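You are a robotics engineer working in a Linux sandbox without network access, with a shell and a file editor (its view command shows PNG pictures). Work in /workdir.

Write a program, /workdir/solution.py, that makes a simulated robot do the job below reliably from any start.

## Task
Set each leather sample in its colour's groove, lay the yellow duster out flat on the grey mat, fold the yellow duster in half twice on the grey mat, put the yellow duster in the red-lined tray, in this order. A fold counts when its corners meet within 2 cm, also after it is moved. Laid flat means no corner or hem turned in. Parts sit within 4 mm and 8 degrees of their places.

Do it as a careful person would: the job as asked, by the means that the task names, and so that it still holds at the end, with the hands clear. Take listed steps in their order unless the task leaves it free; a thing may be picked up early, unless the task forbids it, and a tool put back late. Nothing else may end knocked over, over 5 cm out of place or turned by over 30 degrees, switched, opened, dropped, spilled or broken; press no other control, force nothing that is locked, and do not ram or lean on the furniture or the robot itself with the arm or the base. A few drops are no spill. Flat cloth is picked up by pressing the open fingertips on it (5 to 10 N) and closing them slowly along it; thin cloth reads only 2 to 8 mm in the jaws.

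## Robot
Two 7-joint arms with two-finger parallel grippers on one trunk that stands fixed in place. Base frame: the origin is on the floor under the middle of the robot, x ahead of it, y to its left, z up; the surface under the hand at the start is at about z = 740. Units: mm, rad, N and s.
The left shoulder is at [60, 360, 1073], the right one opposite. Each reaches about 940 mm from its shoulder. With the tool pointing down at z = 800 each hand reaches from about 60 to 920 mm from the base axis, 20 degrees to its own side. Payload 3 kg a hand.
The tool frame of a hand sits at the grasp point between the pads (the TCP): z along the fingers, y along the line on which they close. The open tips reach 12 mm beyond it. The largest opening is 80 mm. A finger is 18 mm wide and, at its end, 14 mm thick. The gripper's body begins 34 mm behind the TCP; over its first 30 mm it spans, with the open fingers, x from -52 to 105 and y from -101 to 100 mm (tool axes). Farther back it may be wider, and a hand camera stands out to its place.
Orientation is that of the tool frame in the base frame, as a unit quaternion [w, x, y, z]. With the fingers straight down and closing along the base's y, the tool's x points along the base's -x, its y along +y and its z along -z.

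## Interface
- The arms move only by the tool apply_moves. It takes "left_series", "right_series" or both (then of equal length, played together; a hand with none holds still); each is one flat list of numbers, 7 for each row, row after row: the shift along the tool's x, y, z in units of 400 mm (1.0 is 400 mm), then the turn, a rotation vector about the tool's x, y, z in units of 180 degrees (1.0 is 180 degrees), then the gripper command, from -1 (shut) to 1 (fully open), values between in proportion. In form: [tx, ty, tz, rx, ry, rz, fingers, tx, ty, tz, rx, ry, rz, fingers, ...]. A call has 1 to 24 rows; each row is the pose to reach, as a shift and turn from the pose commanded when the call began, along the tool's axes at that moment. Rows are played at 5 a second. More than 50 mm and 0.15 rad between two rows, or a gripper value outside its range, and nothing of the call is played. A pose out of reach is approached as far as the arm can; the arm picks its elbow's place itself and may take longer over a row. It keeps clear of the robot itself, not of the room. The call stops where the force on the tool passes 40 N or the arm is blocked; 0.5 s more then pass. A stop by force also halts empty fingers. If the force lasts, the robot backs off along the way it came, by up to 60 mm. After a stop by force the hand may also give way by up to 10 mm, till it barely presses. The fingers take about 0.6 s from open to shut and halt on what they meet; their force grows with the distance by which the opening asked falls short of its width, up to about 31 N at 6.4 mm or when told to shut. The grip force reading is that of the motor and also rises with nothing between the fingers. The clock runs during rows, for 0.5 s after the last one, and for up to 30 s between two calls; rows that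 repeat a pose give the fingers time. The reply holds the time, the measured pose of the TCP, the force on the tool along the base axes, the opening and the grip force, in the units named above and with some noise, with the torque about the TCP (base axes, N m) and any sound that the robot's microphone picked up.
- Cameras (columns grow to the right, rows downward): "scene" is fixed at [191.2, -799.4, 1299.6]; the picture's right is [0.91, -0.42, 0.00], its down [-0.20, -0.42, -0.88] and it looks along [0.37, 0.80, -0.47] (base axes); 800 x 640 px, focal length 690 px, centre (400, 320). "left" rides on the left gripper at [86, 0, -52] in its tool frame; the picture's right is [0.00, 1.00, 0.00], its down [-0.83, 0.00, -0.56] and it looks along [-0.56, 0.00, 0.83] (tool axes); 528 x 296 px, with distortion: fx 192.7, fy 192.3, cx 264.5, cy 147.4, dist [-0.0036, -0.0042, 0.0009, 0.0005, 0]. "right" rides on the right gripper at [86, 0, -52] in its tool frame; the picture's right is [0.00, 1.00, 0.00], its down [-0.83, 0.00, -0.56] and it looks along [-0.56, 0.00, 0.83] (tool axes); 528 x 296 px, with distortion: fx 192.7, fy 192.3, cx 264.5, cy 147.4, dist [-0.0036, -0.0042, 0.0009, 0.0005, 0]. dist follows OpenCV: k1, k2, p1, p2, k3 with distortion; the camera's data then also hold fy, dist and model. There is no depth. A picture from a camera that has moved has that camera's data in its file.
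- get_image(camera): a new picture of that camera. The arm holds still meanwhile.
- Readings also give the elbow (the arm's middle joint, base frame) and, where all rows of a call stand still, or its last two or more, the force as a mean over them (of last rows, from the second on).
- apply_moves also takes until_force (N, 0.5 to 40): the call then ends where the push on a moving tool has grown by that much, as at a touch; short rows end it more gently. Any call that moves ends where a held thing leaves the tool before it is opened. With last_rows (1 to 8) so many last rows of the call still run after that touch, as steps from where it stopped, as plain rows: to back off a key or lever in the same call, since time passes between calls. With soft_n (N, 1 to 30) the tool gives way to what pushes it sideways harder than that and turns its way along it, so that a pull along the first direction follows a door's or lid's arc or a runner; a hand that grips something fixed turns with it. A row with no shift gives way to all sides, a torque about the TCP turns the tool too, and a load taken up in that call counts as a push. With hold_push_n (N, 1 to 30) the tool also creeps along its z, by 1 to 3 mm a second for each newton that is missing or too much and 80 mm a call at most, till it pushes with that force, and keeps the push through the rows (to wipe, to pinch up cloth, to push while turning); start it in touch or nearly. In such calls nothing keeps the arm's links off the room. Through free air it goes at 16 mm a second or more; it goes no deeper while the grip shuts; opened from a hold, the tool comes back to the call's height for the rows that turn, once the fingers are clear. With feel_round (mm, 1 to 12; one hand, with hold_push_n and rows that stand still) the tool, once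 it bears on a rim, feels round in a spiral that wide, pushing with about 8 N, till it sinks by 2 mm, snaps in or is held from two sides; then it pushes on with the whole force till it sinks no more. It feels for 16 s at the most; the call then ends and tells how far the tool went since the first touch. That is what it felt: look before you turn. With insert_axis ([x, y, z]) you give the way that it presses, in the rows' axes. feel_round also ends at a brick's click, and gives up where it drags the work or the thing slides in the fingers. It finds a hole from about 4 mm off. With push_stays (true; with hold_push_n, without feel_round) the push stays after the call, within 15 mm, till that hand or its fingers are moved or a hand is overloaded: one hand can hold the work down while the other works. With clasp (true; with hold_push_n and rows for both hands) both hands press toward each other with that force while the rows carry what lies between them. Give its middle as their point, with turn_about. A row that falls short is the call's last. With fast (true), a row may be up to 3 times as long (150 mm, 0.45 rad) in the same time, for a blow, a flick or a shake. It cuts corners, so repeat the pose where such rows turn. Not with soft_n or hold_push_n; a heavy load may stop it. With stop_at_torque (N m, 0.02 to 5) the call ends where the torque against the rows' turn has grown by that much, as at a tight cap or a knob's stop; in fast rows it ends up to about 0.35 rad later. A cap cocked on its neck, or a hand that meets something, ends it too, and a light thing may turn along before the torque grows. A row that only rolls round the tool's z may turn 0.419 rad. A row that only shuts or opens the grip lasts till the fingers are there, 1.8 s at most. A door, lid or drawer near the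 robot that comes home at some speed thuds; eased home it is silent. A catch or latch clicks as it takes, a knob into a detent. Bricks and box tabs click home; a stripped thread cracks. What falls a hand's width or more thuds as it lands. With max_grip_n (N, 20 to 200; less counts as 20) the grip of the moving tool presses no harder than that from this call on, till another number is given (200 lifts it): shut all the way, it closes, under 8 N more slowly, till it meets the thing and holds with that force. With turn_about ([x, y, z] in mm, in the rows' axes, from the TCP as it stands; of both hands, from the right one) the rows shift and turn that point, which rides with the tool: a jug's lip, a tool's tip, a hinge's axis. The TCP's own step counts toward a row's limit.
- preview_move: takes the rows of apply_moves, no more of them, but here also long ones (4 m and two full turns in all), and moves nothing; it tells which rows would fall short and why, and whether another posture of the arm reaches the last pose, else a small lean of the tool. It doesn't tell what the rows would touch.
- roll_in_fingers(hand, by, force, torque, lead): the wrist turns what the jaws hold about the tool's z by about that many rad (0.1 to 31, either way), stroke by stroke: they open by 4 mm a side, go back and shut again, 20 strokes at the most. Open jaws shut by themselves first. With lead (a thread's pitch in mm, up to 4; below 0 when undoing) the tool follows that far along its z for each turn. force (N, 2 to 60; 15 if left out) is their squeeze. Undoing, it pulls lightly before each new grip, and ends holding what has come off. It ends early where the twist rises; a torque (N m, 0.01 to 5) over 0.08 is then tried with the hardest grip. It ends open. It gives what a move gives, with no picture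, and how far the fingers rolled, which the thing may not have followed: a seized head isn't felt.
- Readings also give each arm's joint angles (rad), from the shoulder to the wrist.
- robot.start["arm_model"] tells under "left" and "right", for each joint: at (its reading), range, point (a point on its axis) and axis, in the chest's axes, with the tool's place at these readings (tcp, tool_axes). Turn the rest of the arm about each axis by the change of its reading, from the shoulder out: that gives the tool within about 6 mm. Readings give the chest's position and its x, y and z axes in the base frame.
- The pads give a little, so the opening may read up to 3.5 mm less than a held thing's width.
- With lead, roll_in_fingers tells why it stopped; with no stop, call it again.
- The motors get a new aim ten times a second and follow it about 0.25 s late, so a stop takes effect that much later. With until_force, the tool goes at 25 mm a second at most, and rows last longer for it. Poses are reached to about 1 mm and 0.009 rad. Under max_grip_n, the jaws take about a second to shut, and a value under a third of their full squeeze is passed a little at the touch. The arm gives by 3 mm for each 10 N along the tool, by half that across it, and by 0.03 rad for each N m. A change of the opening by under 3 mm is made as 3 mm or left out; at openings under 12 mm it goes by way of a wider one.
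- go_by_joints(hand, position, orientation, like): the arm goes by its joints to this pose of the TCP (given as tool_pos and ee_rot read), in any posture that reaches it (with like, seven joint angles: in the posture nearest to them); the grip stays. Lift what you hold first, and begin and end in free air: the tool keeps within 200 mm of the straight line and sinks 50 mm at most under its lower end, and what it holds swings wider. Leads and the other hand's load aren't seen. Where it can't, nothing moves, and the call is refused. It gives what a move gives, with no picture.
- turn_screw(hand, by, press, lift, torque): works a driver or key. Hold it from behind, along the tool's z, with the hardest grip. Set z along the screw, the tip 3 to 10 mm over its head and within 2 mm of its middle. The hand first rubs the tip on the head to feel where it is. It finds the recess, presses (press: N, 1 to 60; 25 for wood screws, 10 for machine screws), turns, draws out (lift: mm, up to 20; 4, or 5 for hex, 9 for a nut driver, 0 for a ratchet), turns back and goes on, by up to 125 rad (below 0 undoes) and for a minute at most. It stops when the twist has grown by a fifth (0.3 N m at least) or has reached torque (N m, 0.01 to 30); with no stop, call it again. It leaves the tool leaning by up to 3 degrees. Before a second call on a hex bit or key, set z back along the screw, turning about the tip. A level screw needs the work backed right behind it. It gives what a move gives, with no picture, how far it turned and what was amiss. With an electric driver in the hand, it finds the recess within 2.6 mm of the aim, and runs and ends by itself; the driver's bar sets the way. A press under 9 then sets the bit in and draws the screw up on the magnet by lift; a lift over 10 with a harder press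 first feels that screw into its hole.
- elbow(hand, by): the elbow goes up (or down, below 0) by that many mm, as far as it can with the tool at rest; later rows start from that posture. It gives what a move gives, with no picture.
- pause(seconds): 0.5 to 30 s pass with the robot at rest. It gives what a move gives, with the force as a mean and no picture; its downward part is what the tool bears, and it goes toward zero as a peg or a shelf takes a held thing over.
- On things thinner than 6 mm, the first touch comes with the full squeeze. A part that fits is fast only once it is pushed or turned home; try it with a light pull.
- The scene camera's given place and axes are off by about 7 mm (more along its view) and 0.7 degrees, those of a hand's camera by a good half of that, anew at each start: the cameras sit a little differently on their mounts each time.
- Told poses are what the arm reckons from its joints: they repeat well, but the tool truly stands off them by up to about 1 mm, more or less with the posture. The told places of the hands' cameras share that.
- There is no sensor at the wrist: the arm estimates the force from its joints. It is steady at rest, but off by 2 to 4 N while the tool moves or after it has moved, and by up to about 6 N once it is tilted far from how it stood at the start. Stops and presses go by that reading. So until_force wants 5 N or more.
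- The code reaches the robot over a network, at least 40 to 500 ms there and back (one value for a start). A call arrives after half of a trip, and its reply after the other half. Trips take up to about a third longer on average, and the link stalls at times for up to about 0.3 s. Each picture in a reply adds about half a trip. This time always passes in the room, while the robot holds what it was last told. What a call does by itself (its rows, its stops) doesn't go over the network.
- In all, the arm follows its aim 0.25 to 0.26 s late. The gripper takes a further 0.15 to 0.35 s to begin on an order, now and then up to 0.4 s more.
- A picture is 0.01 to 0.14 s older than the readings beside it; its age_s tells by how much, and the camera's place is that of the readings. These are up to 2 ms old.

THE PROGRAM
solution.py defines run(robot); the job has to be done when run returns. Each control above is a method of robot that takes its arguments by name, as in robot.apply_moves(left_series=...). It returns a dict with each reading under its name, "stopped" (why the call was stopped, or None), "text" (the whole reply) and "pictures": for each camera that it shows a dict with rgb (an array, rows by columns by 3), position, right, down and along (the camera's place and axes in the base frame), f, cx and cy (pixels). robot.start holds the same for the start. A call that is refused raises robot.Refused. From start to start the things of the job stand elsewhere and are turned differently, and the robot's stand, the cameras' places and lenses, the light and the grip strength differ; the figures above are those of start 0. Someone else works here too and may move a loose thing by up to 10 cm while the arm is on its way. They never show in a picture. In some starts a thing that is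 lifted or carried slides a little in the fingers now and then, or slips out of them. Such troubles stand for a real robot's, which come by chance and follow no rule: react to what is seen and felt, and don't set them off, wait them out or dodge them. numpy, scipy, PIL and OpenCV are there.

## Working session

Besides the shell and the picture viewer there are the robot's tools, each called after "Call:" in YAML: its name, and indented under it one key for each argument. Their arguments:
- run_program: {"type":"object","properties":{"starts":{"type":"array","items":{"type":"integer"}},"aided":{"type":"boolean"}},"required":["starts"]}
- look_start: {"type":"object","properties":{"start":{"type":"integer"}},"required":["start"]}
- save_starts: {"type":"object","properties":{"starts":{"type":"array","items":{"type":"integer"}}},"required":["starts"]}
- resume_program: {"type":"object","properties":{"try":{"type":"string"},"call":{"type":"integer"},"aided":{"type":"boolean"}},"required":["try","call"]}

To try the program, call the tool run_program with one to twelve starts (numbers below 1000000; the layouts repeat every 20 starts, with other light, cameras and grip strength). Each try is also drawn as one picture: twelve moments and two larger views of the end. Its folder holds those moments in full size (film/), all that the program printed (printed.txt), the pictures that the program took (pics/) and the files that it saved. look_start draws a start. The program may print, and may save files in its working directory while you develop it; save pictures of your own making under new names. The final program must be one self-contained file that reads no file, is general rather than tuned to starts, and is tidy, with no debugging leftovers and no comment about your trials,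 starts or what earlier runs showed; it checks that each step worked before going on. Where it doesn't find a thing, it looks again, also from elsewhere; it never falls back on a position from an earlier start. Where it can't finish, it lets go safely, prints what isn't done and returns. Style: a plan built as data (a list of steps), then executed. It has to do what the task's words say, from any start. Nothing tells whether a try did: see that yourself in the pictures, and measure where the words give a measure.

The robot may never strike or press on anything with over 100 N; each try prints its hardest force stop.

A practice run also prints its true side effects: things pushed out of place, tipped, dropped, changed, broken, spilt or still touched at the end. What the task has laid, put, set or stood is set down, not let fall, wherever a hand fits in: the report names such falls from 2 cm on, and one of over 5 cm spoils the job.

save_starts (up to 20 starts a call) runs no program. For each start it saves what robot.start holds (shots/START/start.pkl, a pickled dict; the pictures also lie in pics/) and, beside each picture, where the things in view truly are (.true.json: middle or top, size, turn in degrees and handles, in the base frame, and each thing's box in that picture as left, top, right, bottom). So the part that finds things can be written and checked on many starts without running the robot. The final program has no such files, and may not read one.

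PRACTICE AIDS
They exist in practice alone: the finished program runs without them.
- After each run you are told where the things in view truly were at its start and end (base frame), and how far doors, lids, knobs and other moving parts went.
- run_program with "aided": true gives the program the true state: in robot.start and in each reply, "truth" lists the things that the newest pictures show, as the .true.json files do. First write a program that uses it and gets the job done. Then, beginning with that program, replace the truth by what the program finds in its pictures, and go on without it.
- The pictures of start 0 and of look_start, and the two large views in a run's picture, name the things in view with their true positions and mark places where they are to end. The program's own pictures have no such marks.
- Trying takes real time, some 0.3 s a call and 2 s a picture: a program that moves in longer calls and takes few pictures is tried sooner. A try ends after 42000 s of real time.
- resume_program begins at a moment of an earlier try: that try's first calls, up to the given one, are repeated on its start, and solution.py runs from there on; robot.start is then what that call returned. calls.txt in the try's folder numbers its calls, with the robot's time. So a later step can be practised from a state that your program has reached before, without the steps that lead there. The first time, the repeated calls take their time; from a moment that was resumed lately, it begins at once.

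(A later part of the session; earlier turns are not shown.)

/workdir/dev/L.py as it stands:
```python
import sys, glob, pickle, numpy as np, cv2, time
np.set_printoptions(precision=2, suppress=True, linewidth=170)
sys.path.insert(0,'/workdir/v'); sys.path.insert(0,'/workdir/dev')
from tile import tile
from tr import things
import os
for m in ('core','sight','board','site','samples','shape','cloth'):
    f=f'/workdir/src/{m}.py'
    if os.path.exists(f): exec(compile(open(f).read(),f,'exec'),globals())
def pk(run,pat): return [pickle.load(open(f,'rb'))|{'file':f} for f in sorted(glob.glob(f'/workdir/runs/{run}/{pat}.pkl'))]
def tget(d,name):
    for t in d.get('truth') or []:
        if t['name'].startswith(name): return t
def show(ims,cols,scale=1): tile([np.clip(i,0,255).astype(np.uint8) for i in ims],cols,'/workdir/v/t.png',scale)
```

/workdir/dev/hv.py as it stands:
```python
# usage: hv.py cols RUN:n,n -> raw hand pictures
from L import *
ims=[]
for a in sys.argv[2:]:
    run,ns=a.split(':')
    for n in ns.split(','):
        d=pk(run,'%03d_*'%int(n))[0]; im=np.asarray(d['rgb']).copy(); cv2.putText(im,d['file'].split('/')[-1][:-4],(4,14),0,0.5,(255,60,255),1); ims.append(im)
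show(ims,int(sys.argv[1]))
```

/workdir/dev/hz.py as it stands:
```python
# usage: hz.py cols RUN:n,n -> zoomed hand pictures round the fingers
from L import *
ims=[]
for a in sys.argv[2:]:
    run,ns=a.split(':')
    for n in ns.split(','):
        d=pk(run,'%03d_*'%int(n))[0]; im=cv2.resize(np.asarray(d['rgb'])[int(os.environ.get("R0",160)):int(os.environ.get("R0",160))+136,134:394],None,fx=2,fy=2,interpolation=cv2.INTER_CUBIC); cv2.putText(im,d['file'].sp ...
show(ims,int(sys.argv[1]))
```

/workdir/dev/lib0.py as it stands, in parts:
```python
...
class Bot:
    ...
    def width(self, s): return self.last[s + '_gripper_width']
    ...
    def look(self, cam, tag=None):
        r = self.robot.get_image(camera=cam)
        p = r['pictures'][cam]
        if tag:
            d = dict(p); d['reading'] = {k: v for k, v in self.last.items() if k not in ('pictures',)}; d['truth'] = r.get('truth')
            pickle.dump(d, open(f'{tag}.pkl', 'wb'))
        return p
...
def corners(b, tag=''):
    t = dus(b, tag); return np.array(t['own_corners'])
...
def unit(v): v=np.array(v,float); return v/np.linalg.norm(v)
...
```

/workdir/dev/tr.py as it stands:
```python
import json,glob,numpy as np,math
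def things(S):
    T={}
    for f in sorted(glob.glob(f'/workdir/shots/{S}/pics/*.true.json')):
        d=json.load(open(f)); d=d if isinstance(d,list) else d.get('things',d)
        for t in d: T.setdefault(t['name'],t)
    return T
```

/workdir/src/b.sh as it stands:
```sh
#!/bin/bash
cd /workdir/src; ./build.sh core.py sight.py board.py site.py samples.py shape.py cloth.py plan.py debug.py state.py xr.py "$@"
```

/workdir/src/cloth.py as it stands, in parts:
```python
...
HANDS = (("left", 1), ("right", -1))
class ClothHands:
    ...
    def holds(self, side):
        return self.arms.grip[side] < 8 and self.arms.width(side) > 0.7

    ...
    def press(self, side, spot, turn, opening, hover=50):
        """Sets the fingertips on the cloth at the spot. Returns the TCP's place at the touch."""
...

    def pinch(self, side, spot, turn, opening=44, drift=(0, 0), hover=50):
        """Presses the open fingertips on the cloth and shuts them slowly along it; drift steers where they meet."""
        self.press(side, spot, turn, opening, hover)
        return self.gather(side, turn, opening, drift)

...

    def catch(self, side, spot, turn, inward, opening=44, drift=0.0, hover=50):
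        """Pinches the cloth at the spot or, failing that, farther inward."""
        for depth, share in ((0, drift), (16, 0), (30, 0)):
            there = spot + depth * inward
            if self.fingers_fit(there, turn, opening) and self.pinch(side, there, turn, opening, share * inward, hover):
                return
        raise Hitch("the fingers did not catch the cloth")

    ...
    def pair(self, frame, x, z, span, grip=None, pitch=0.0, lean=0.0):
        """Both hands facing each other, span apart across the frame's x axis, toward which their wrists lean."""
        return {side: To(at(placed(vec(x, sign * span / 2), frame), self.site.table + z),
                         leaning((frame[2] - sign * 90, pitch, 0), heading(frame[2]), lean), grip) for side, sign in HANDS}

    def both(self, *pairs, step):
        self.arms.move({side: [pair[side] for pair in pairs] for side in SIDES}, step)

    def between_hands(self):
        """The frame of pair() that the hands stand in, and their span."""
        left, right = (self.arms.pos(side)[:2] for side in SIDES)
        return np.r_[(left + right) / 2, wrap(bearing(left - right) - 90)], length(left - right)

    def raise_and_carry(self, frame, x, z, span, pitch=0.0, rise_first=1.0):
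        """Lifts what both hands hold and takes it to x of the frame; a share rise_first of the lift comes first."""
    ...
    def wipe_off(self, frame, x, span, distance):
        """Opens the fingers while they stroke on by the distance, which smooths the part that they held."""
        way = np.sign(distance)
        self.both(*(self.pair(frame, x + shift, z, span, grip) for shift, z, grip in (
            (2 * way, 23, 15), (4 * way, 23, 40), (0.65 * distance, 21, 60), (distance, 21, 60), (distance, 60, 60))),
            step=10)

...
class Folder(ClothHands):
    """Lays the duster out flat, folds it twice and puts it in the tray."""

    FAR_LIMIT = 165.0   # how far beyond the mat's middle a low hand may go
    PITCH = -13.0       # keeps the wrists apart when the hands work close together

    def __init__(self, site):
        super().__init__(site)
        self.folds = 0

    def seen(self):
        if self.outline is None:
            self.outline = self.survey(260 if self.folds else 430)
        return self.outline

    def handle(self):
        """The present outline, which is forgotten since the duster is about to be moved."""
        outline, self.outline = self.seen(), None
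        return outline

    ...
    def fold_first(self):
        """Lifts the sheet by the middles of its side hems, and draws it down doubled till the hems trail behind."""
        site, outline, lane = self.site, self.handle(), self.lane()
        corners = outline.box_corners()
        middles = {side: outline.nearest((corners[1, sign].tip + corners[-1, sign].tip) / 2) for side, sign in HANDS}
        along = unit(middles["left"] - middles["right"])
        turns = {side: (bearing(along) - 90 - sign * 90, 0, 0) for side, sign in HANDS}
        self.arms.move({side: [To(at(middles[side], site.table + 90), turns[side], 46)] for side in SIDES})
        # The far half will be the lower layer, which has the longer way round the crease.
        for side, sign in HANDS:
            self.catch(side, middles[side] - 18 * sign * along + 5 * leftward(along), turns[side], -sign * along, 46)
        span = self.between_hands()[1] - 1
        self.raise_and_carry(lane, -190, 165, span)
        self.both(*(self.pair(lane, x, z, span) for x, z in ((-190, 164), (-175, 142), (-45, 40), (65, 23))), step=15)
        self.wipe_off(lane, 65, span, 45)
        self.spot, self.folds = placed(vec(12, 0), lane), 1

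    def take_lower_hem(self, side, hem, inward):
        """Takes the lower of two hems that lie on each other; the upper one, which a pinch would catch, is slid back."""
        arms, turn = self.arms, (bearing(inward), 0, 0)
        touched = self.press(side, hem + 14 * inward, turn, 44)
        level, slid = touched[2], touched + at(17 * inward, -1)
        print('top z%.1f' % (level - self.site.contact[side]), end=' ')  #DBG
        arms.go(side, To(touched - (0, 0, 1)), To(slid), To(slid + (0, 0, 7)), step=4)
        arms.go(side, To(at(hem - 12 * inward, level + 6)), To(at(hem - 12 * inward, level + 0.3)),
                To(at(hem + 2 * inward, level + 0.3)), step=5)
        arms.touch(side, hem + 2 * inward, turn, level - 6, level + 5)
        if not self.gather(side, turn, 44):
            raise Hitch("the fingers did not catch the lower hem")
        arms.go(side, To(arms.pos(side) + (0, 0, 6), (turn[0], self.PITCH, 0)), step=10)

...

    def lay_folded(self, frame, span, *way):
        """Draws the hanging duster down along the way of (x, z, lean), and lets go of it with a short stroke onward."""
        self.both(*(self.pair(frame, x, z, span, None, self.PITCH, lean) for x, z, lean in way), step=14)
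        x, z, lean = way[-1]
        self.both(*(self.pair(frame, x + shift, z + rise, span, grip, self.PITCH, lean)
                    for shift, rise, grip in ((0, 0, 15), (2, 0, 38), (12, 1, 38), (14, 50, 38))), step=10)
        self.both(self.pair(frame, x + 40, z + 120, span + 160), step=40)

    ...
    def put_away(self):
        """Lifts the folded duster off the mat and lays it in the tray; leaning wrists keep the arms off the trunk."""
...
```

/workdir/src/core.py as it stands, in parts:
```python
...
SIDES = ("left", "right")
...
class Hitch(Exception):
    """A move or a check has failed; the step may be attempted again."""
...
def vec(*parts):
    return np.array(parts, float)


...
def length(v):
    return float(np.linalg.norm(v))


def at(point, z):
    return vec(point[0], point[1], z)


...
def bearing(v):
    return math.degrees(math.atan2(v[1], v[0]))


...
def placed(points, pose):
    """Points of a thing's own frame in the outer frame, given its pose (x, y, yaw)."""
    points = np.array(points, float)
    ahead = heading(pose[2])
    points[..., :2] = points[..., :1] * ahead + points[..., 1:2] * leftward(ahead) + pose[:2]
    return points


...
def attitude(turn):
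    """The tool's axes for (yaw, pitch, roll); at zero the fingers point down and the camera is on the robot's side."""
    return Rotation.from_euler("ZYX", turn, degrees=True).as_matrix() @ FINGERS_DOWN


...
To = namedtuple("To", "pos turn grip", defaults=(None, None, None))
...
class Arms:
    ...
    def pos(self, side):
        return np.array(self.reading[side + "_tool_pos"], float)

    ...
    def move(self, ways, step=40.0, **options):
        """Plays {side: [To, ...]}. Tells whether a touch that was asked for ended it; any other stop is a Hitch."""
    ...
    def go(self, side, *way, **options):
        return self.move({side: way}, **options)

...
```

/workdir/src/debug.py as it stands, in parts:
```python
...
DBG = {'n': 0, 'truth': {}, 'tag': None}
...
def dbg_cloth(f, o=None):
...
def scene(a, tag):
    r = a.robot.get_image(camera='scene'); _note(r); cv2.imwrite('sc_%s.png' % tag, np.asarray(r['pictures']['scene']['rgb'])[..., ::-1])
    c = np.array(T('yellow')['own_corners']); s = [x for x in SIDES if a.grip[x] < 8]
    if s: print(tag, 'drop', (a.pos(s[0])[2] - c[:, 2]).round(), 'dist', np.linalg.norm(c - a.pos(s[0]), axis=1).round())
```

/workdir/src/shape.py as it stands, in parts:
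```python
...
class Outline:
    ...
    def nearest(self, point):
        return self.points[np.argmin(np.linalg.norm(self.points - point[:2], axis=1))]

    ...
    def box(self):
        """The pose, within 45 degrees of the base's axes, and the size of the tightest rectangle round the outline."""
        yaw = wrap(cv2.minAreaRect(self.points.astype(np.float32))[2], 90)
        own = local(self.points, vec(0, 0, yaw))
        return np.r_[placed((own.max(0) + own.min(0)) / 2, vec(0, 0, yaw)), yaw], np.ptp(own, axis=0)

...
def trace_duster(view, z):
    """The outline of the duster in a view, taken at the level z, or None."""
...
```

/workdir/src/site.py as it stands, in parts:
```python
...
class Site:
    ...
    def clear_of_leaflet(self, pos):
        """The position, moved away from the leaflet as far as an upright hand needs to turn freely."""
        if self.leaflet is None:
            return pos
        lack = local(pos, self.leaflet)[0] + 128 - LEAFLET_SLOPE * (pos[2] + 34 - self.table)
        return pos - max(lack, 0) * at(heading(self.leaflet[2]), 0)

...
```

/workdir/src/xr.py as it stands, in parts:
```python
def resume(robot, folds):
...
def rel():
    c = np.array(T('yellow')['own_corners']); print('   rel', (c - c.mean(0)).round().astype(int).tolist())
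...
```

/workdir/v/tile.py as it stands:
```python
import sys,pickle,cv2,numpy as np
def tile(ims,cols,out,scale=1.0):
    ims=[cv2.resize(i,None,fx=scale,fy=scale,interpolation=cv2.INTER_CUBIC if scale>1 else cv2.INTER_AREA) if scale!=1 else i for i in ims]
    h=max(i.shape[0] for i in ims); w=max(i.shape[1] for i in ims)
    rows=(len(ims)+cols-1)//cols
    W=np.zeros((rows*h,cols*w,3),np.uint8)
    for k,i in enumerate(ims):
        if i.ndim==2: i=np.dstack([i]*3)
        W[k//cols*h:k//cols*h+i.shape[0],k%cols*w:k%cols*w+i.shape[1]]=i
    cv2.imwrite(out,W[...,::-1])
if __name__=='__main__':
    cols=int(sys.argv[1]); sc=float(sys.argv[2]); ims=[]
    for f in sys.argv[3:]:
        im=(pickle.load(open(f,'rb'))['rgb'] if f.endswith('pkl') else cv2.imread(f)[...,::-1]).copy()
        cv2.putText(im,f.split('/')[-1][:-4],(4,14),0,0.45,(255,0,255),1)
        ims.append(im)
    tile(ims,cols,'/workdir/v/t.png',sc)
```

Call:
resume_program:
  try: "063_start10"
  call: 111
  aided: true

```text
start 10: the program ran to its end; ended at 323 s after 40 calls; force stops 0; side effects: none; picture: runs/069_start10/film.png
truly, at the start (base frame, mm): grooved sample board middle [372.0, -301.0, 746.0], turned -89.0 degrees; tan leather sample middle [614.0, -395.0, 745.0], turned 98.0 degrees; black leather sample middle [505.0, -329.0, 745.0], turned -97.0 degrees; red leather sample middle [650.0, -305.0, 745.0], turned -74.0 degrees; teal leather sample middle [503.0, -227.0, 745.0], turned -101.0 degrees; brown studded leather sample middle [508.0, -392.0, 745.0], turned -93.0 degrees; silver glitter leather sample middle [506.0, -276.0, 745.0], turned -86.0 degrees; pink glitter leather sample middle [661.0, -217.0, 745.0], turned 118.0 degrees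; yellow duster middle [636.0, 323.0, 758.0], its own corners [[706.0, 389.0, 741.0], [740.0, 310.0, 741.0], [557.0, 344.0, 741.0], [574.0, 383.0, 741.0]], 24% lying open; grey mat top [467.0, 10.0, 742.0], turned 90.0 degrees; cloth tray top [368.0, 325.0, 744.0], turned -90.0 degrees; sample leaflet middle [827.0, -231.0, 873.0], turned -91.0 degrees; red-lined tray middle [368.0, 325.0, 752.0], turned -90.0 degrees; blue-lined tray middle [632.0, -555.0, 750.0], turned -90.0 degrees; folded teal t-shirt middle [422.0, -552.0, 771.0], turned -89.0 degrees
truly, at the end (base frame, mm): grooved sample board middle [372.0, -301.0, 746.0], turned -89.0 degrees; tan leather sample middle [614.0, -395.0, 745.0], turned 98.0 degrees; black leather sample middle [505.0, -329.0, 745.0], turned -97.0 degrees; red leather sample middle [650.0, -305.0, 745.0], turned -74.0 degrees; teal leather sample middle [503.0, -227.0, 745.0], turned -101.0 degrees; brown studded leather sample middle [508.0, -392.0, 745.0], turned -93.0 degrees; silver glitter leather sample middle [506.0, -276.0, 745.0], turned -86.0 degrees; pink glitter leather sample middle [661.0, -217.0, 745.0], turned 118.0 degrees; yellow duster middle [494.0, 19.0, 746.0], its own corners [[447.0, 85.0, 745.0], [435.0, 79.0, 744.0], [432.0, 109.0, 743.0], [432.0, 108.0, 744.0]], 28% lying open; grey mat top [467.0, 10.0, 742.0], turned 90.0 degrees; cloth tray top [368.0, 325.0, 744.0], turned -90.0 degrees; folded teal t-shirt middle [422.0, -552.0, 771.0], turned -89.0 degrees; folded teal t-shirt middle [425.0, -548.0, 750.0], turned -91.0 degrees; blue-lined tray middle [632.0, -555.0, 750.0], turned -90.0 degrees; sample leaflet middle [827.0, -231.0, 873.0], turned -91.0 degrees; pink tin middle [407.0,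 -755.0, 755.0], turned -90.0 degrees
[2 t268 open 0.51 cov 0.49 box 150 303@7,-3 dent 6 fl 2 4 2 2 z 1 1 1 1 gaps 2 2]
z 3.199999999999932
z2.7 w0.0 z2.9 w3.0 pinched [3 t295 open 0.48 z 2 1 1 2 gaps 1 4]
    [[429, 146, 744], [430, 150, 743], [402, -142, 743], [402, -143, 744]]
before [4 t298 open 0.43 z 2 1 1 2 gaps 2 4]
before drop [46. 47. 47. 46.] dist [179. 181. 204. 203.]
    [[443, 126, 744], [444, 130, 743], [416, -119, 743], [417, -120, 744]]
w 4.5 3.0
shut [5 t300 open 0.40 z 1 1 1 2 gaps 1 6]
shut drop [21. 21. 21. 20.] dist [108. 114. 120. 119.]
    [[437, 111, 743], [438, 117, 743], [416, -111, 743], [416, -110, 744]]
[0.717, 0.522, -0.03, 2.318, -0.812, 0.182, 1.506] [234.0, 211.0, 1306.1]
[0.672, 0.733, -0.082, 1.719, 0.236, 0.894, -2.71] [277.0, -196.1, 1252.9]
-13 left hand would fall short: row 2, 3 (row 2: the arm would meet the other arm; short by 39.0 mm and 0.0 rad; another posture of the arm reaches the last pose)
-16 every row is in reach
-19 every row is in reach
-22 every row is in reach
-25 every row is in reach
-28 every row is in reach
hang [6 t306 open 0.09 z 44 35 34 34 gaps 13 13 15 18 21 27]
hang drop [118. 127. 128. 128.] dist [119. 127. 132. 130.]
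126.42242794776928 3.6 3.0
[7 t322 open 0.28 cov 0.27 box 167 166@22,5 dent 30 fl 1 2 12 2 z 3 2 1 2 gaps 1 13 27 28 29 30]
   rel [[10, -10, 1], [-2, -16, 0], [-4, 14, -1], [-4, 13, 0]]
323.4 113
```

```bash
cd /workdir/src; python3 - <<'E'
s=open('cloth.py').read()
def rep(a,b):
    global s
    assert s.count(a)==1,(s.count(a),a); s=s.replace(a,b)
a=s.index('    def take_lower_hem'); b=s.index('    def lay_folded')
s=s[:a]+'''    def take_crease(self, side, watcher, spot, turn):
        """Pinches the strip's crease at the spot. Returns the hems as the other hand then sees them."""
        site, arms = self.site, self.arms
        if not self.pinch(side, spot, turn, hover=40):
            raise Hitch("the fingers did not catch the crease")
        outline = trace_duster(arms.look(watcher), site.table + 4)
        hems = outline and outline.hems()["near"]
        dbg_cloth(self); print('uneven %.1f' % self.unevenness(side, hems), end=' ')  #DBG
        if hems is None or abs(self.unevenness(side, hems)) > 8:
            arms.go(side, To(at(spot, site.contact[side] + 3)), To(grip=20), To(grip=44), step=4)
            raise Hitch("the crease was not caught in its middle")
        return hems

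    def unevenness(self, side, hems):
        """How far to the left of its middle the hand holds the crease, by its distances from the hems' corners."""
        left, right = (length(hems.ends[end].tip - self.arms.pos(side)[:2]) for end in SIDES)
        return 0.65 * (right - left)

    def fold_second(self):
        """Lifts the strip by the middles of its long edges, turns it and lays it down doubled.

        A pinch on the hems would catch only the upper one. So the crease is drawn away from them, which raises a
        pleat of both layers between the open fingers of the other hand.
        """
        site, arms, outline, lane = self.site, self.arms, self.handle(), self.lane()
        ends, along, across = outline.hems()["far"]
        crease, yaw = outline.nearest((ends["left"].tip + ends["right"].tip) / 2), bearing(across)
        (near, sign), (far, _) = HANDS if crease[1] < 25 else HANDS[::-1]
        bias = -2.5 * sign     # the half that will lie underneath has the longer way round the new crease
        arms.move({near: [To(at(crease - 200 * across, site.table + 170), (yaw, 0, 0), 40)],
                   far: [To(site.clear_of_leaflet(at(crease - 250 * sign * along, site.table + 160)), (yaw + sign * 180, 0, 0))]})
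        hems = self.take_crease(far, near, crease - 8 * across + bias * along, (yaw + sign * 180, 0, 0))
        held = arms.pos(far) + at(4 * across, 0)
        middle = (hems.ends["left"].tip + hems.ends["right"].tip + (bias + self.unevenness(far, hems)) * along) / 2
        across = unit(held[:2] - middle)
        guide = at(held[:2] - (outline.box()[1].min() - 11) * across, site.contact[near] + 7.5)
        arms.go(far, To(held, (yaw + sign * 180, self.PITCH - 3, 0)))
        arms.go(near, To(guide + at(-40 * across, 30), (bearing(across), self.PITCH, 0)), To(guide + (0, 0, 20)), To(guide), step=15)
        self.arms.look(near, 'guide')  #DBG
        guide += at(32 * across, 0)
        arms.move({far: [To(held + (0, 0, 25)), To(held + at(30 * across, 25))], near: [To(), To(guide)]}, step=6)
        self.arms.look(near, 'pleat')  #DBG
        arms.go(near, *(To(guide + (0, 0, rise), grip=grip) for rise, grip in ((-1, 25), (0, 12), (1, 0), (2, 0), (3, 0))))
        self.arms.look(near, 'shut'); print('pleat w', arms.width(near), end=' '); dbg_cloth(self)  #DBG
        if arms.width(near) < 2.6:
            raise Hitch("the fingers did not catch both hems")
        span = self.between_hands()[1] - 2
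        self.raise_and_carry(lane, -130, 165, span + 2, self.PITCH - 7)
        self.arms.look(near, 'hang'); dbg_cloth(self); scene(arms, 'hang2'); print(span, arms.width(near), arms.width(far))  #DBG
        self.lay_folded(lane, span, (-130, 164, 0), (10, 41, 0), (75, 24, 0))
        self.spot, self.folds = placed(vec(20, 0), lane), 2

'''+s[b:]
rep('''        self.raise_and_carry(lane, -190, 165, span)
        self.both(*(self.pair(lane, x, z, span) for x, z in ((-190, 164), (-175, 142), (-45, 40), (65, 23))), step=15)
        self.wipe_off(lane, 65, span, 45)
        self.spot, self.folds = placed(vec(12, 0), lane), 1
''','''        start = max(-190, self.NEAR_LIMIT - lane[0])
        self.raise_and_carry(lane, start, 165, span)
        self.both(*(self.pair(lane, x, z, span) for x, z in ((start, 164), (start + 10, 142), (start + 140, 40), (70, 23))), step=15)
        self.wipe_off(lane, 70, span, 45)
        self.spot, self.folds = placed(vec(15, 0), lane), 1
''')
rep('''    PITCH = -13.0 ''','''    NEAR_LIMIT = 315.0  # how near to the robot's middle low hands can face each other
    PITCH = -13.0 ''')
open('cloth.py','w').write(s)
E
cat > x12.py <<'E'
def run(robot):
  try:
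    site, fo, a = resume(robot, 1)
    fo.fold_second(); fo.seen(); rel()
    fo.put_away(); fo.seen(); rel()
  except Exception as e: print(traceback.format_exc()[-300:])
  print(robot.pause(seconds=0.5)['time_s'], round(_time.time() - _T0))
E
./b.sh x12.py
```

```text
built
```

Call:
resume_program:
  try: "063_start10"
  call: 111
  aided: true

```text
start 10: the program ran to its end; ended at 297 s after 20 calls; force stops 0; side effects: duster is still touched; picture: runs/070_start10/film.png
truly, at the start (base frame, mm): grooved sample board middle [372.0, -301.0, 746.0], turned -89.0 degrees; tan leather sample middle [614.0, -395.0, 745.0], turned 98.0 degrees; black leather sample middle [505.0, -329.0, 745.0], turned -97.0 degrees; red leather sample middle [650.0, -305.0, 745.0], turned -74.0 degrees; teal leather sample middle [503.0, -227.0, 745.0], turned -101.0 degrees; brown studded leather sample middle [508.0, -392.0, 745.0], turned -93.0 degrees; silver glitter leather sample middle [506.0, -276.0, 745.0], turned -86.0 degrees; pink glitter leather sample middle [661.0, -217.0, 745.0], turned 118.0 degrees; yellow duster middle [636.0, 323.0, 758.0], its own corners [[706.0, 389.0, 741.0], [740.0, 310.0, 741.0], [557.0, 344.0, 741.0], [574.0, 383.0, 741.0]], 24% lying open; grey mat top [467.0, 10.0, 742.0], turned 90.0 degrees; cloth tray top [368.0, 325.0, 744.0], turned -90.0 degrees; sample leaflet middle [827.0, -231.0, 873.0], turned -91.0 degrees; red-lined tray middle [368.0, 325.0, 752.0], turned -90.0 degrees; blue-lined tray middle [632.0, -555.0, 750.0], turned -90.0 degrees; folded teal t-shirt middle [422.0, -552.0, 771.0], turned -89.0 degrees
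truly, at the end (base frame, mm): grooved sample board middle [372.0, -301.0, 746.0], turned -89.0 degrees; tan leather sample middle [614.0, -395.0, 745.0], turned 98.0 degrees; black leather sample middle [505.0, -329.0, 745.0], turned -97.0 degrees; red leather sample middle [650.0, -305.0, 745.0], turned -74.0 degrees; teal leather sample middle [503.0, -227.0, 745.0], turned -101.0 degrees; brown studded leather sample middle [508.0, -392.0, 745.0], turned -93.0 degrees; silver glitter leather sample middle [506.0, -276.0, 745.0], turned -86.0 degrees; pink glitter leather sample middle [661.0, -217.0, 745.0], turned 118.0 degrees; yellow duster middle [504.0, 7.0, 751.0], its own corners [[429.0, 126.0, 745.0], [427.0, 144.0, 743.0], [441.0, -132.0, 743.0], [444.0, -121.0, 745.0]], 45% lying open; grey mat top [467.0, 10.0, 742.0], turned 90.0 degrees; red-lined tray middle [368.0, 325.0, 752.0], turned -90.0 degrees; sample leaflet middle [827.0, -231.0, 873.0], turned -91.0 degrees
[2 t269 open 0.51 cov 0.49 box 150 303@7,-2 dent 6 fl 2 4 1 1 z 1 1 1 1 gaps 2 2]
z1.6 w3.6 [3 t286 open 0.48 z 2 1 1 2 gaps 5 9]
uneven -2.4 pleat w 0.0 [6 t296 open 0.45 z 3 1 1 3 gaps 12 18]
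Traceback (most recent call last):
  File "solution.py", line 1951, in run
    fo.fold_second(); fo.seen(); rel()
    ~~~~~~~~~~~~~~^^
  File "solution.py", line 1727, in fold_second
    raise Hitch("the fingers did not catch both hems")
<run_path>.Hitch: the fingers did not catch both hems

297.2 54
```

```bash
cd /workdir/dev; python3 hv.py 3 070_start10:4,5,6 068_start10:3,4,5; python3 - <<'E'
from L import *
for d in pk('070_start10','00[3-6]*'):
    c=np.array(tget(d,'yellow')['own_corners']); print(d['file'][-12:],c[:,:2].tolist(),d['reading']['right_tool_pos'],d['reading']['left_tool_pos'])
E
```

```text
e_crease.pkl [[410.0, 147.0], [409.0, 156.0], [410.0, -139.0], [412.0, -134.0]] [536.2, 7.0, 763.9] [344.3, 11.0, 910.3]
_l_guide.pkl [[410.0, 144.0], [410.0, 156.0], [410.0, -139.0], [413.0, -130.0]] [539.7, 7.0, 764.2] [400.3, 7.0, 762.1]
_l_pleat.pkl [[429.0, 126.0], [427.0, 144.0], [441.0, -132.0], [444.0, -121.0]] [570.1, 7.0, 788.4] [432.2, 6.0, 762.6]
6_l_shut.pkl [[429.0, 126.0], [427.0, 144.0], [441.0, -132.0], [444.0, -121.0]] [570.2, 6.9, 788.4] [432.6, 6.8, 764.8]
```

View /workdir/v/t.png

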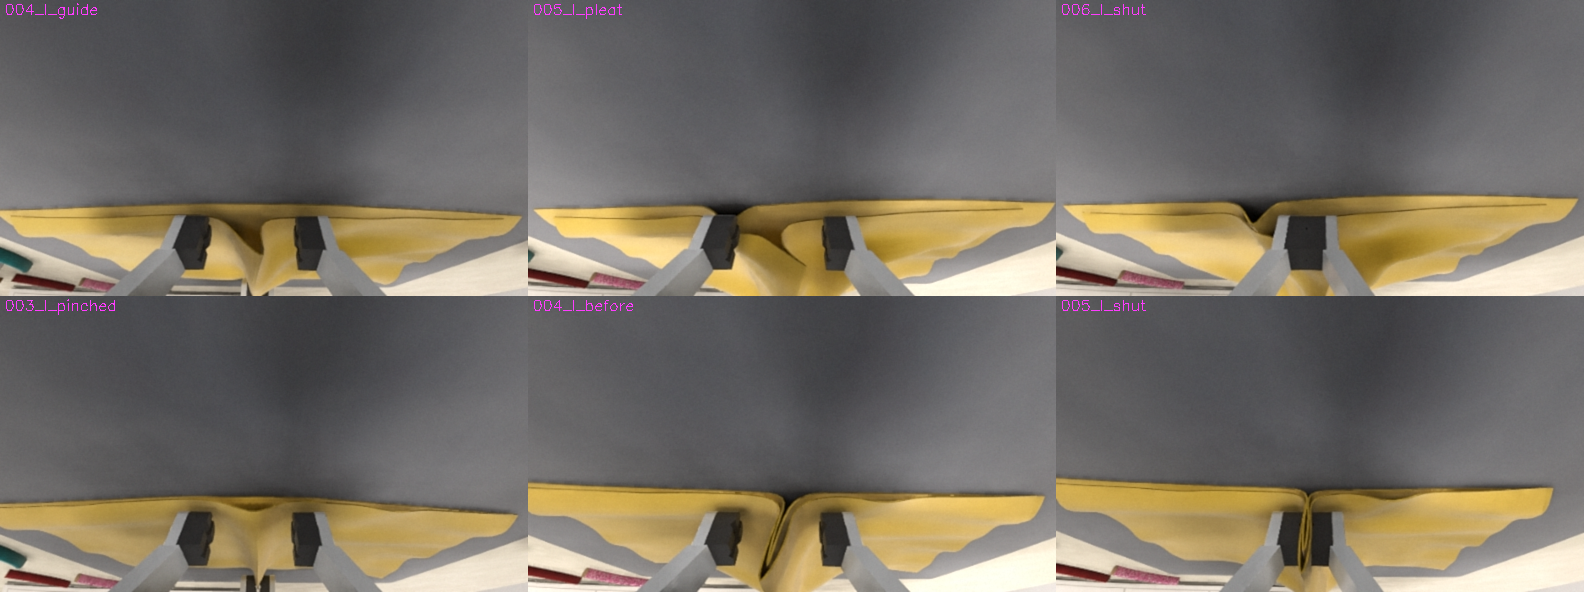

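```bash
cd /workdir/src; python3 - <<'E'
s=open('cloth.py').read()
def rep(a,b):
    global s
    assert s.count(a)==1,(s.count(a),a); s=s.replace(a,b)
rep('''site.table + 160)), (yaw + sign * 180, 0, 0))]})
        hems = self.take_crease(far, near, crease - 8 * across + bias * along, (yaw + sign * 180, 0, 0))
        held = arms.pos(far) + at(4 * across, 0)
''','''site.table + 160)), turn)]})
        hems = self.take_crease(far, near, crease - 12 * across + bias * along, turn)
        held = arms.pos(far)
''')
rep('''        bias = -2.5 * sign ''','''        turn = (yaw + sign * 180, self.PITCH, 0)
        bias = -2.5 * sign ''')
rep('''(outline.box()[1].min() - 11) * across''','''(outline.box()[1].min() - 18) * across''')
rep('''        arms.go(far, To(held, (yaw + sign * 180, self.PITCH - 3, 0)))
''','')
rep("at(32 * across, 0)","at(33 * across, 0)")
rep("self.PITCH - 7)","self.PITCH - 5)")
open('cloth.py','w').write(s)
E
./b.sh x12.py
```

```text
built
```

Call:
resume_program:
  try: "063_start10"
  call: 111
  aided: true

```text
start 10: the program ran to its end; ended at 300 s after 19 calls; force stops 0; side effects: duster is still touched; picture: runs/071_start10/film.png
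truly, at the start (base frame, mm): grooved sample board middle [372.0, -301.0, 746.0], turned -89.0 degrees; tan leather sample middle [614.0, -395.0, 745.0], turned 98.0 degrees; black leather sample middle [505.0, -329.0, 745.0], turned -97.0 degrees; red leather sample middle [650.0, -305.0, 745.0], turned -74.0 degrees; teal leather sample middle [503.0, -227.0, 745.0], turned -101.0 degrees; brown studded leather sample middle [508.0, -392.0, 745.0], turned -93.0 degrees; silver glitter leather sample middle [506.0, -276.0, 745.0], turned -86.0 degrees; pink glitter leather sample middle [661.0, -217.0, 745.0], turned 118.0 degrees; yellow duster middle [636.0, 323.0, 758.0], its own corners [[706.0, 389.0, 741.0], [740.0, 310.0, 741.0], [557.0, 344.0, 741.0], [574.0, 383.0, 741.0]], 24% lying open; grey mat top [467.0, 10.0, 742.0], turned 90.0 degrees; cloth tray top [368.0, 325.0, 744.0], turned -90.0 degrees; sample leaflet middle [827.0, -231.0, 873.0], turned -91.0 degrees; red-lined tray middle [368.0, 325.0, 752.0], turned -90.0 degrees; blue-lined tray middle [632.0, -555.0, 750.0], turned -90.0 degrees; folded teal t-shirt middle [422.0, -552.0, 771.0], turned -89.0 degrees
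truly, at the end (base frame, mm): grooved sample board middle [372.0, -301.0, 746.0], turned -89.0 degrees; tan leather sample middle [614.0, -395.0, 745.0], turned 98.0 degrees; black leather sample middle [505.0, -329.0, 745.0], turned -97.0 degrees; red leather sample middle [650.0, -305.0, 745.0], turned -74.0 degrees; teal leather sample middle [503.0, -227.0, 745.0], turned -101.0 degrees; brown studded leather sample middle [508.0, -392.0, 745.0], turned -93.0 degrees; silver glitter leather sample middle [506.0, -276.0, 745.0], turned -86.0 degrees; pink glitter leather sample middle [661.0, -217.0, 745.0], turned 118.0 degrees; yellow duster middle [498.0, 10.0, 749.0], its own corners [[427.0, 125.0, 743.0], [432.0, 140.0, 743.0], [427.0, -113.0, 743.0], [427.0, -109.0, 744.0]], 43% lying open; grey mat top [467.0, 10.0, 742.0], turned 90.0 degrees; cloth tray top [368.0, 325.0, 744.0], turned -90.0 degrees; red-lined tray middle [368.0, 325.0, 752.0], turned -90.0 degrees; sample leaflet middle [827.0, -231.0, 873.0], turned -91.0 degrees
[2 t268 open 0.51 cov 0.49 box 150 303@7,-3 dent 6 fl 2 4 2 2 z 1 1 1 1 gaps 2 2]
z2.8 w2.1 [3 t284 open 0.48 z 2 1 1 2 gaps 4 6]
uneven -0.1 pleat w 2.4 [6 t298 open 0.43 z 1 1 1 2 gaps 4 16]
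Traceback (most recent call last):
  File "solution.py", line 1951, in run
    fo.fold_second(); fo.seen(); rel()
    ~~~~~~~~~~~~~~^^
  File "solution.py", line 1727, in fold_second
    raise Hitch("the fingers did not catch both hems")
<run_path>.Hitch: the fingers did not catch both hems

299.4 57
```

```bash
cd /workdir/dev; python3 hz.py 3 071_start10:4,5,6 068_start10:3,4,5 069_start10:3,4,5; python3 - <<'E'
from L import *
for d in pk('071_start10','00[3-6]*'):
    c=np.array(tget(d,'yellow')['own_corners']); print(d['file'][-12:],c[:,:2].tolist(),d['reading']['right_tool_pos'],d['reading']['left_tool_pos'])
E
```

```text
e_crease.pkl [[414.0, 150.0], [413.0, 156.0], [411.0, -139.0], [415.0, -139.0]] [535.0, 6.5, 765.5] [345.0, 10.2, 910.5]
_l_guide.pkl [[414.0, 150.0], [413.0, 156.0], [411.0, -139.0], [415.0, -139.0]] [535.0, 6.6, 765.6] [401.6, 5.4, 762.7]
_l_pleat.pkl [[433.0, 133.0], [432.0, 140.0], [427.0, -121.0], [431.0, -120.0]] [565.1, 6.4, 789.9] [435.4, 6.3, 762.0]
6_l_shut.pkl [[427.0, 125.0], [432.0, 140.0], [427.0, -113.0], [427.0, -109.0]] [565.0, 6.6, 789.9] [435.4, 5.8, 765.4]
```

View /workdir/v/t.png

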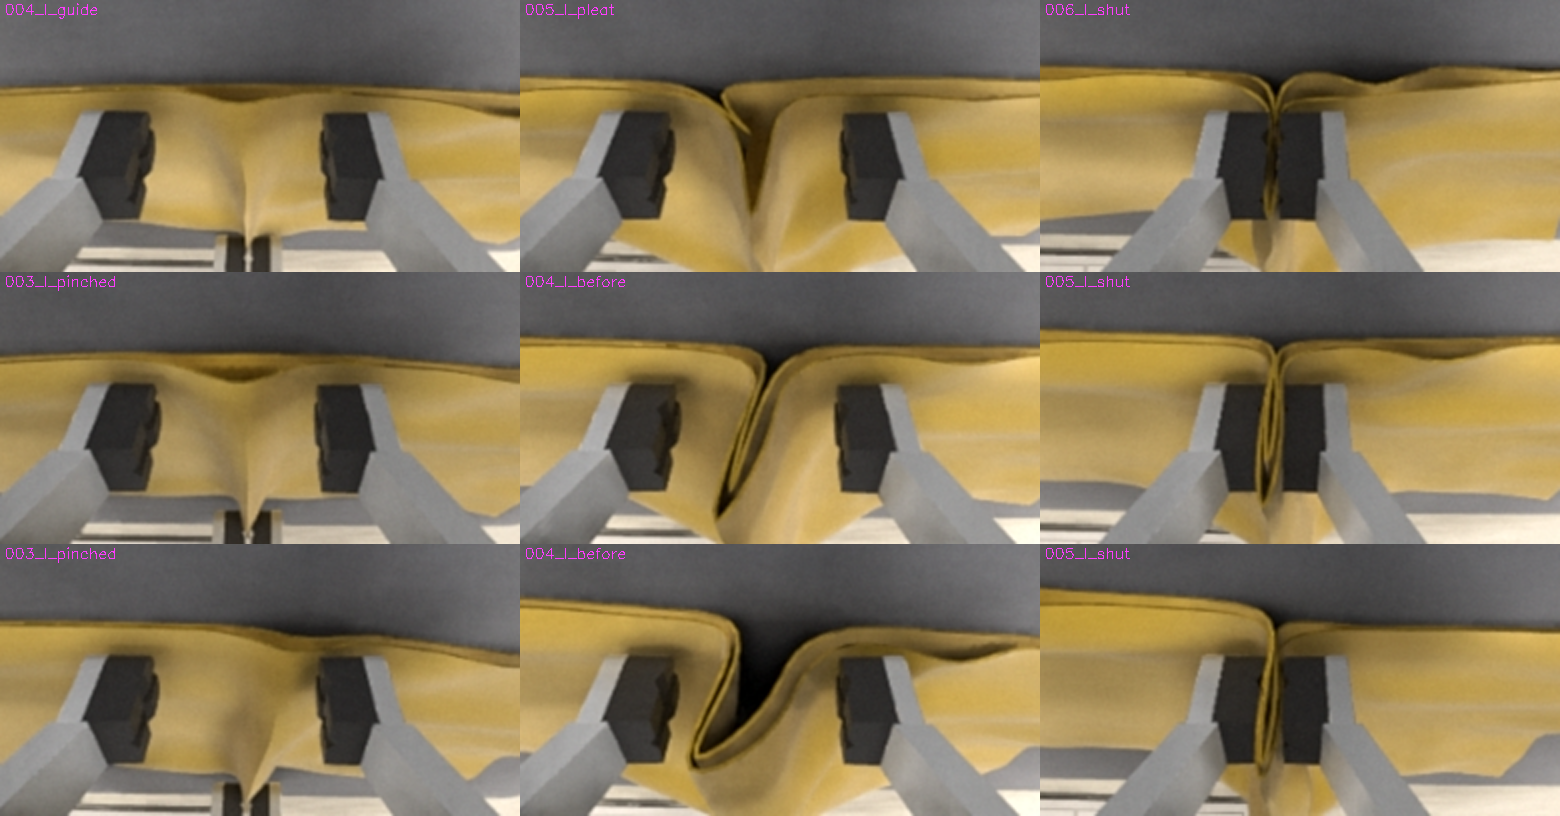

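```bash
cd /workdir/src; python3 - <<'E'
s=open('cloth.py').read()
def rep(a,b):
    global s
    assert s.count(a)==1,(s.count(a),a); s=s.replace(a,b)
a=s.index('    def pinch('); b=s.index('    def catch(')
s=s[:a]+'''    def pinch(self, side, spot, turn, opening=44, drift=(0, 0), hover=50, last_turn=None):
        """Presses the open fingertips on the cloth and shuts them slowly along it; drift steers where they meet.

        With last_turn, the hand turns to that while the pleat still stands loose between the fingers.
        """
        start = self.press(side, spot, turn, opening, hover) - (0, 0, 1)
        print('z%.1f' % (start[2] + 1 - self.site.contact[side]), end=' ')  #DBG
        rows = [(width, 0, turn) for width in np.linspace(opening, 10, 1 + round((opening - 10) / 4))[1:]]
        rows += [(10, 0, turn)] * 2
        if last_turn is not None:
            rows += [(10, 3, turn), (10, 4.5, last_turn)]
        rows += [(0, rows[-1][1] + rise, None) for rise in ((3, 6, 8, 9) if last_turn is None else (1, 2, 4, 6))]
        rub = 0.6 * attitude(turn)[:, 0]
        self.arms.go(side, *(To(start + at(drift, 0) * (opening - width) / 2 + rub * (-1) ** i + (0, 0, rise), turn, width)
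                             for i, (width, rise, turn) in enumerate(rows)))
        print('w%.1f' % self.arms.width(side), end=' ')  #DBG
        return self.holds(side)

'''+s[b:]
rep("if not self.pinch(side, spot, turn, hover=40):","if not self.pinch(side, spot, (turn[0], 0, 0), hover=40, last_turn=turn):")
rep("crease - 12 * across + bias","crease - 6 * across + bias")
rep("(outline.box()[1].min() - 18) * across, site.contact[near] + 7.5)","(outline.box()[1].min() - 17) * across, site.contact[near] + 8)")
rep("crease - 200 * across, site.table + 170","crease - 230 * across, site.table + 190")
open('cloth.py','w').write(s)
E
./b.sh x12.py
```

```text
built
```

Call:
resume_program:
  try: "063_start10"
  call: 111
  aided: true

```text
start 10: the program ran to its end; ended at 306 s after 19 calls; force stops 0; side effects: duster is still touched; picture: runs/072_start10/film.png
truly, at the start (base frame, mm): grooved sample board middle [372.0, -301.0, 746.0], turned -89.0 degrees; tan leather sample middle [614.0, -395.0, 745.0], turned 98.0 degrees; black leather sample middle [505.0, -329.0, 745.0], turned -97.0 degrees; red leather sample middle [650.0, -305.0, 745.0], turned -74.0 degrees; teal leather sample middle [503.0, -227.0, 745.0], turned -101.0 degrees; brown studded leather sample middle [508.0, -392.0, 745.0], turned -93.0 degrees; silver glitter leather sample middle [506.0, -276.0, 745.0], turned -86.0 degrees; pink glitter leather sample middle [661.0, -217.0, 745.0], turned 118.0 degrees; yellow duster middle [636.0, 323.0, 758.0], its own corners [[706.0, 389.0, 741.0], [740.0, 310.0, 741.0], [557.0, 344.0, 741.0], [574.0, 383.0, 741.0]], 24% lying open; grey mat top [467.0, 10.0, 742.0], turned 90.0 degrees; cloth tray top [368.0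, 325.0, 744.0], turned -90.0 degrees; sample leaflet middle [827.0, -231.0, 873.0], turned -91.0 degrees; red-lined tray middle [368.0, 325.0, 752.0], turned -90.0 degrees; blue-lined tray middle [632.0, -555.0, 750.0], turned -90.0 degrees; folded teal t-shirt middle [422.0, -552.0, 771.0], turned -89.0 degrees
truly, at the end (base frame, mm): grooved sample board middle [372.0, -301.0, 746.0], turned -89.0 degrees; tan leather sample middle [614.0, -395.0, 745.0], turned 98.0 degrees; black leather sample middle [505.0, -329.0, 745.0], turned -97.0 degrees; red leather sample middle [650.0, -305.0, 745.0], turned -74.0 degrees; teal leather sample middle [503.0, -227.0, 745.0], turned -101.0 degrees; brown studded leather sample middle [508.0, -392.0, 745.0], turned -93.0 degrees; silver glitter leather sample middle [506.0, -276.0, 745.0], turned -86.0 degrees; pink glitter leather sample middle [661.0, -217.0, 745.0], turned 118.0 degrees; yellow duster middle [495.0, 12.0, 750.0], its own corners [[422.0, 123.0, 743.0], [425.0, 143.0, 743.0], [424.0, -113.0, 743.0], [425.0, -104.0, 744.0]], 43% lying open; grey mat top [467.0, 10.0, 742.0], turned 90.0 degrees; cloth tray top [368.0, 325.0, 744.0], turned -90.0 degrees; red-lined tray middle [368.0, 325.0, 752.0], turned -90.0 degrees; sample leaflet middle [827.0, -231.0, 873.0], turned -91.0 degrees
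[2 t269 open 0.51 cov 0.49 box 150 303@7,-2 dent 6 fl 2 4 1 1 z 1 1 1 1 gaps 2 2]
z1.7 w2.1 [3 t286 open 0.48 z 2 1 1 2 gaps 4 8]
uneven -1.2 pleat w 2.4 [6 t305 open 0.43 z 1 1 1 2 gaps 9 20]
Traceback (most recent call last):
  File "solution.py", line 1953, in run
    fo.fold_second(); fo.seen(); rel()
    ~~~~~~~~~~~~~~^^
  File "solution.py", line 1729, in fold_second
    raise Hitch("the fingers did not catch both hems")
<run_path>.Hitch: the fingers did not catch both hems

306.3 77
```

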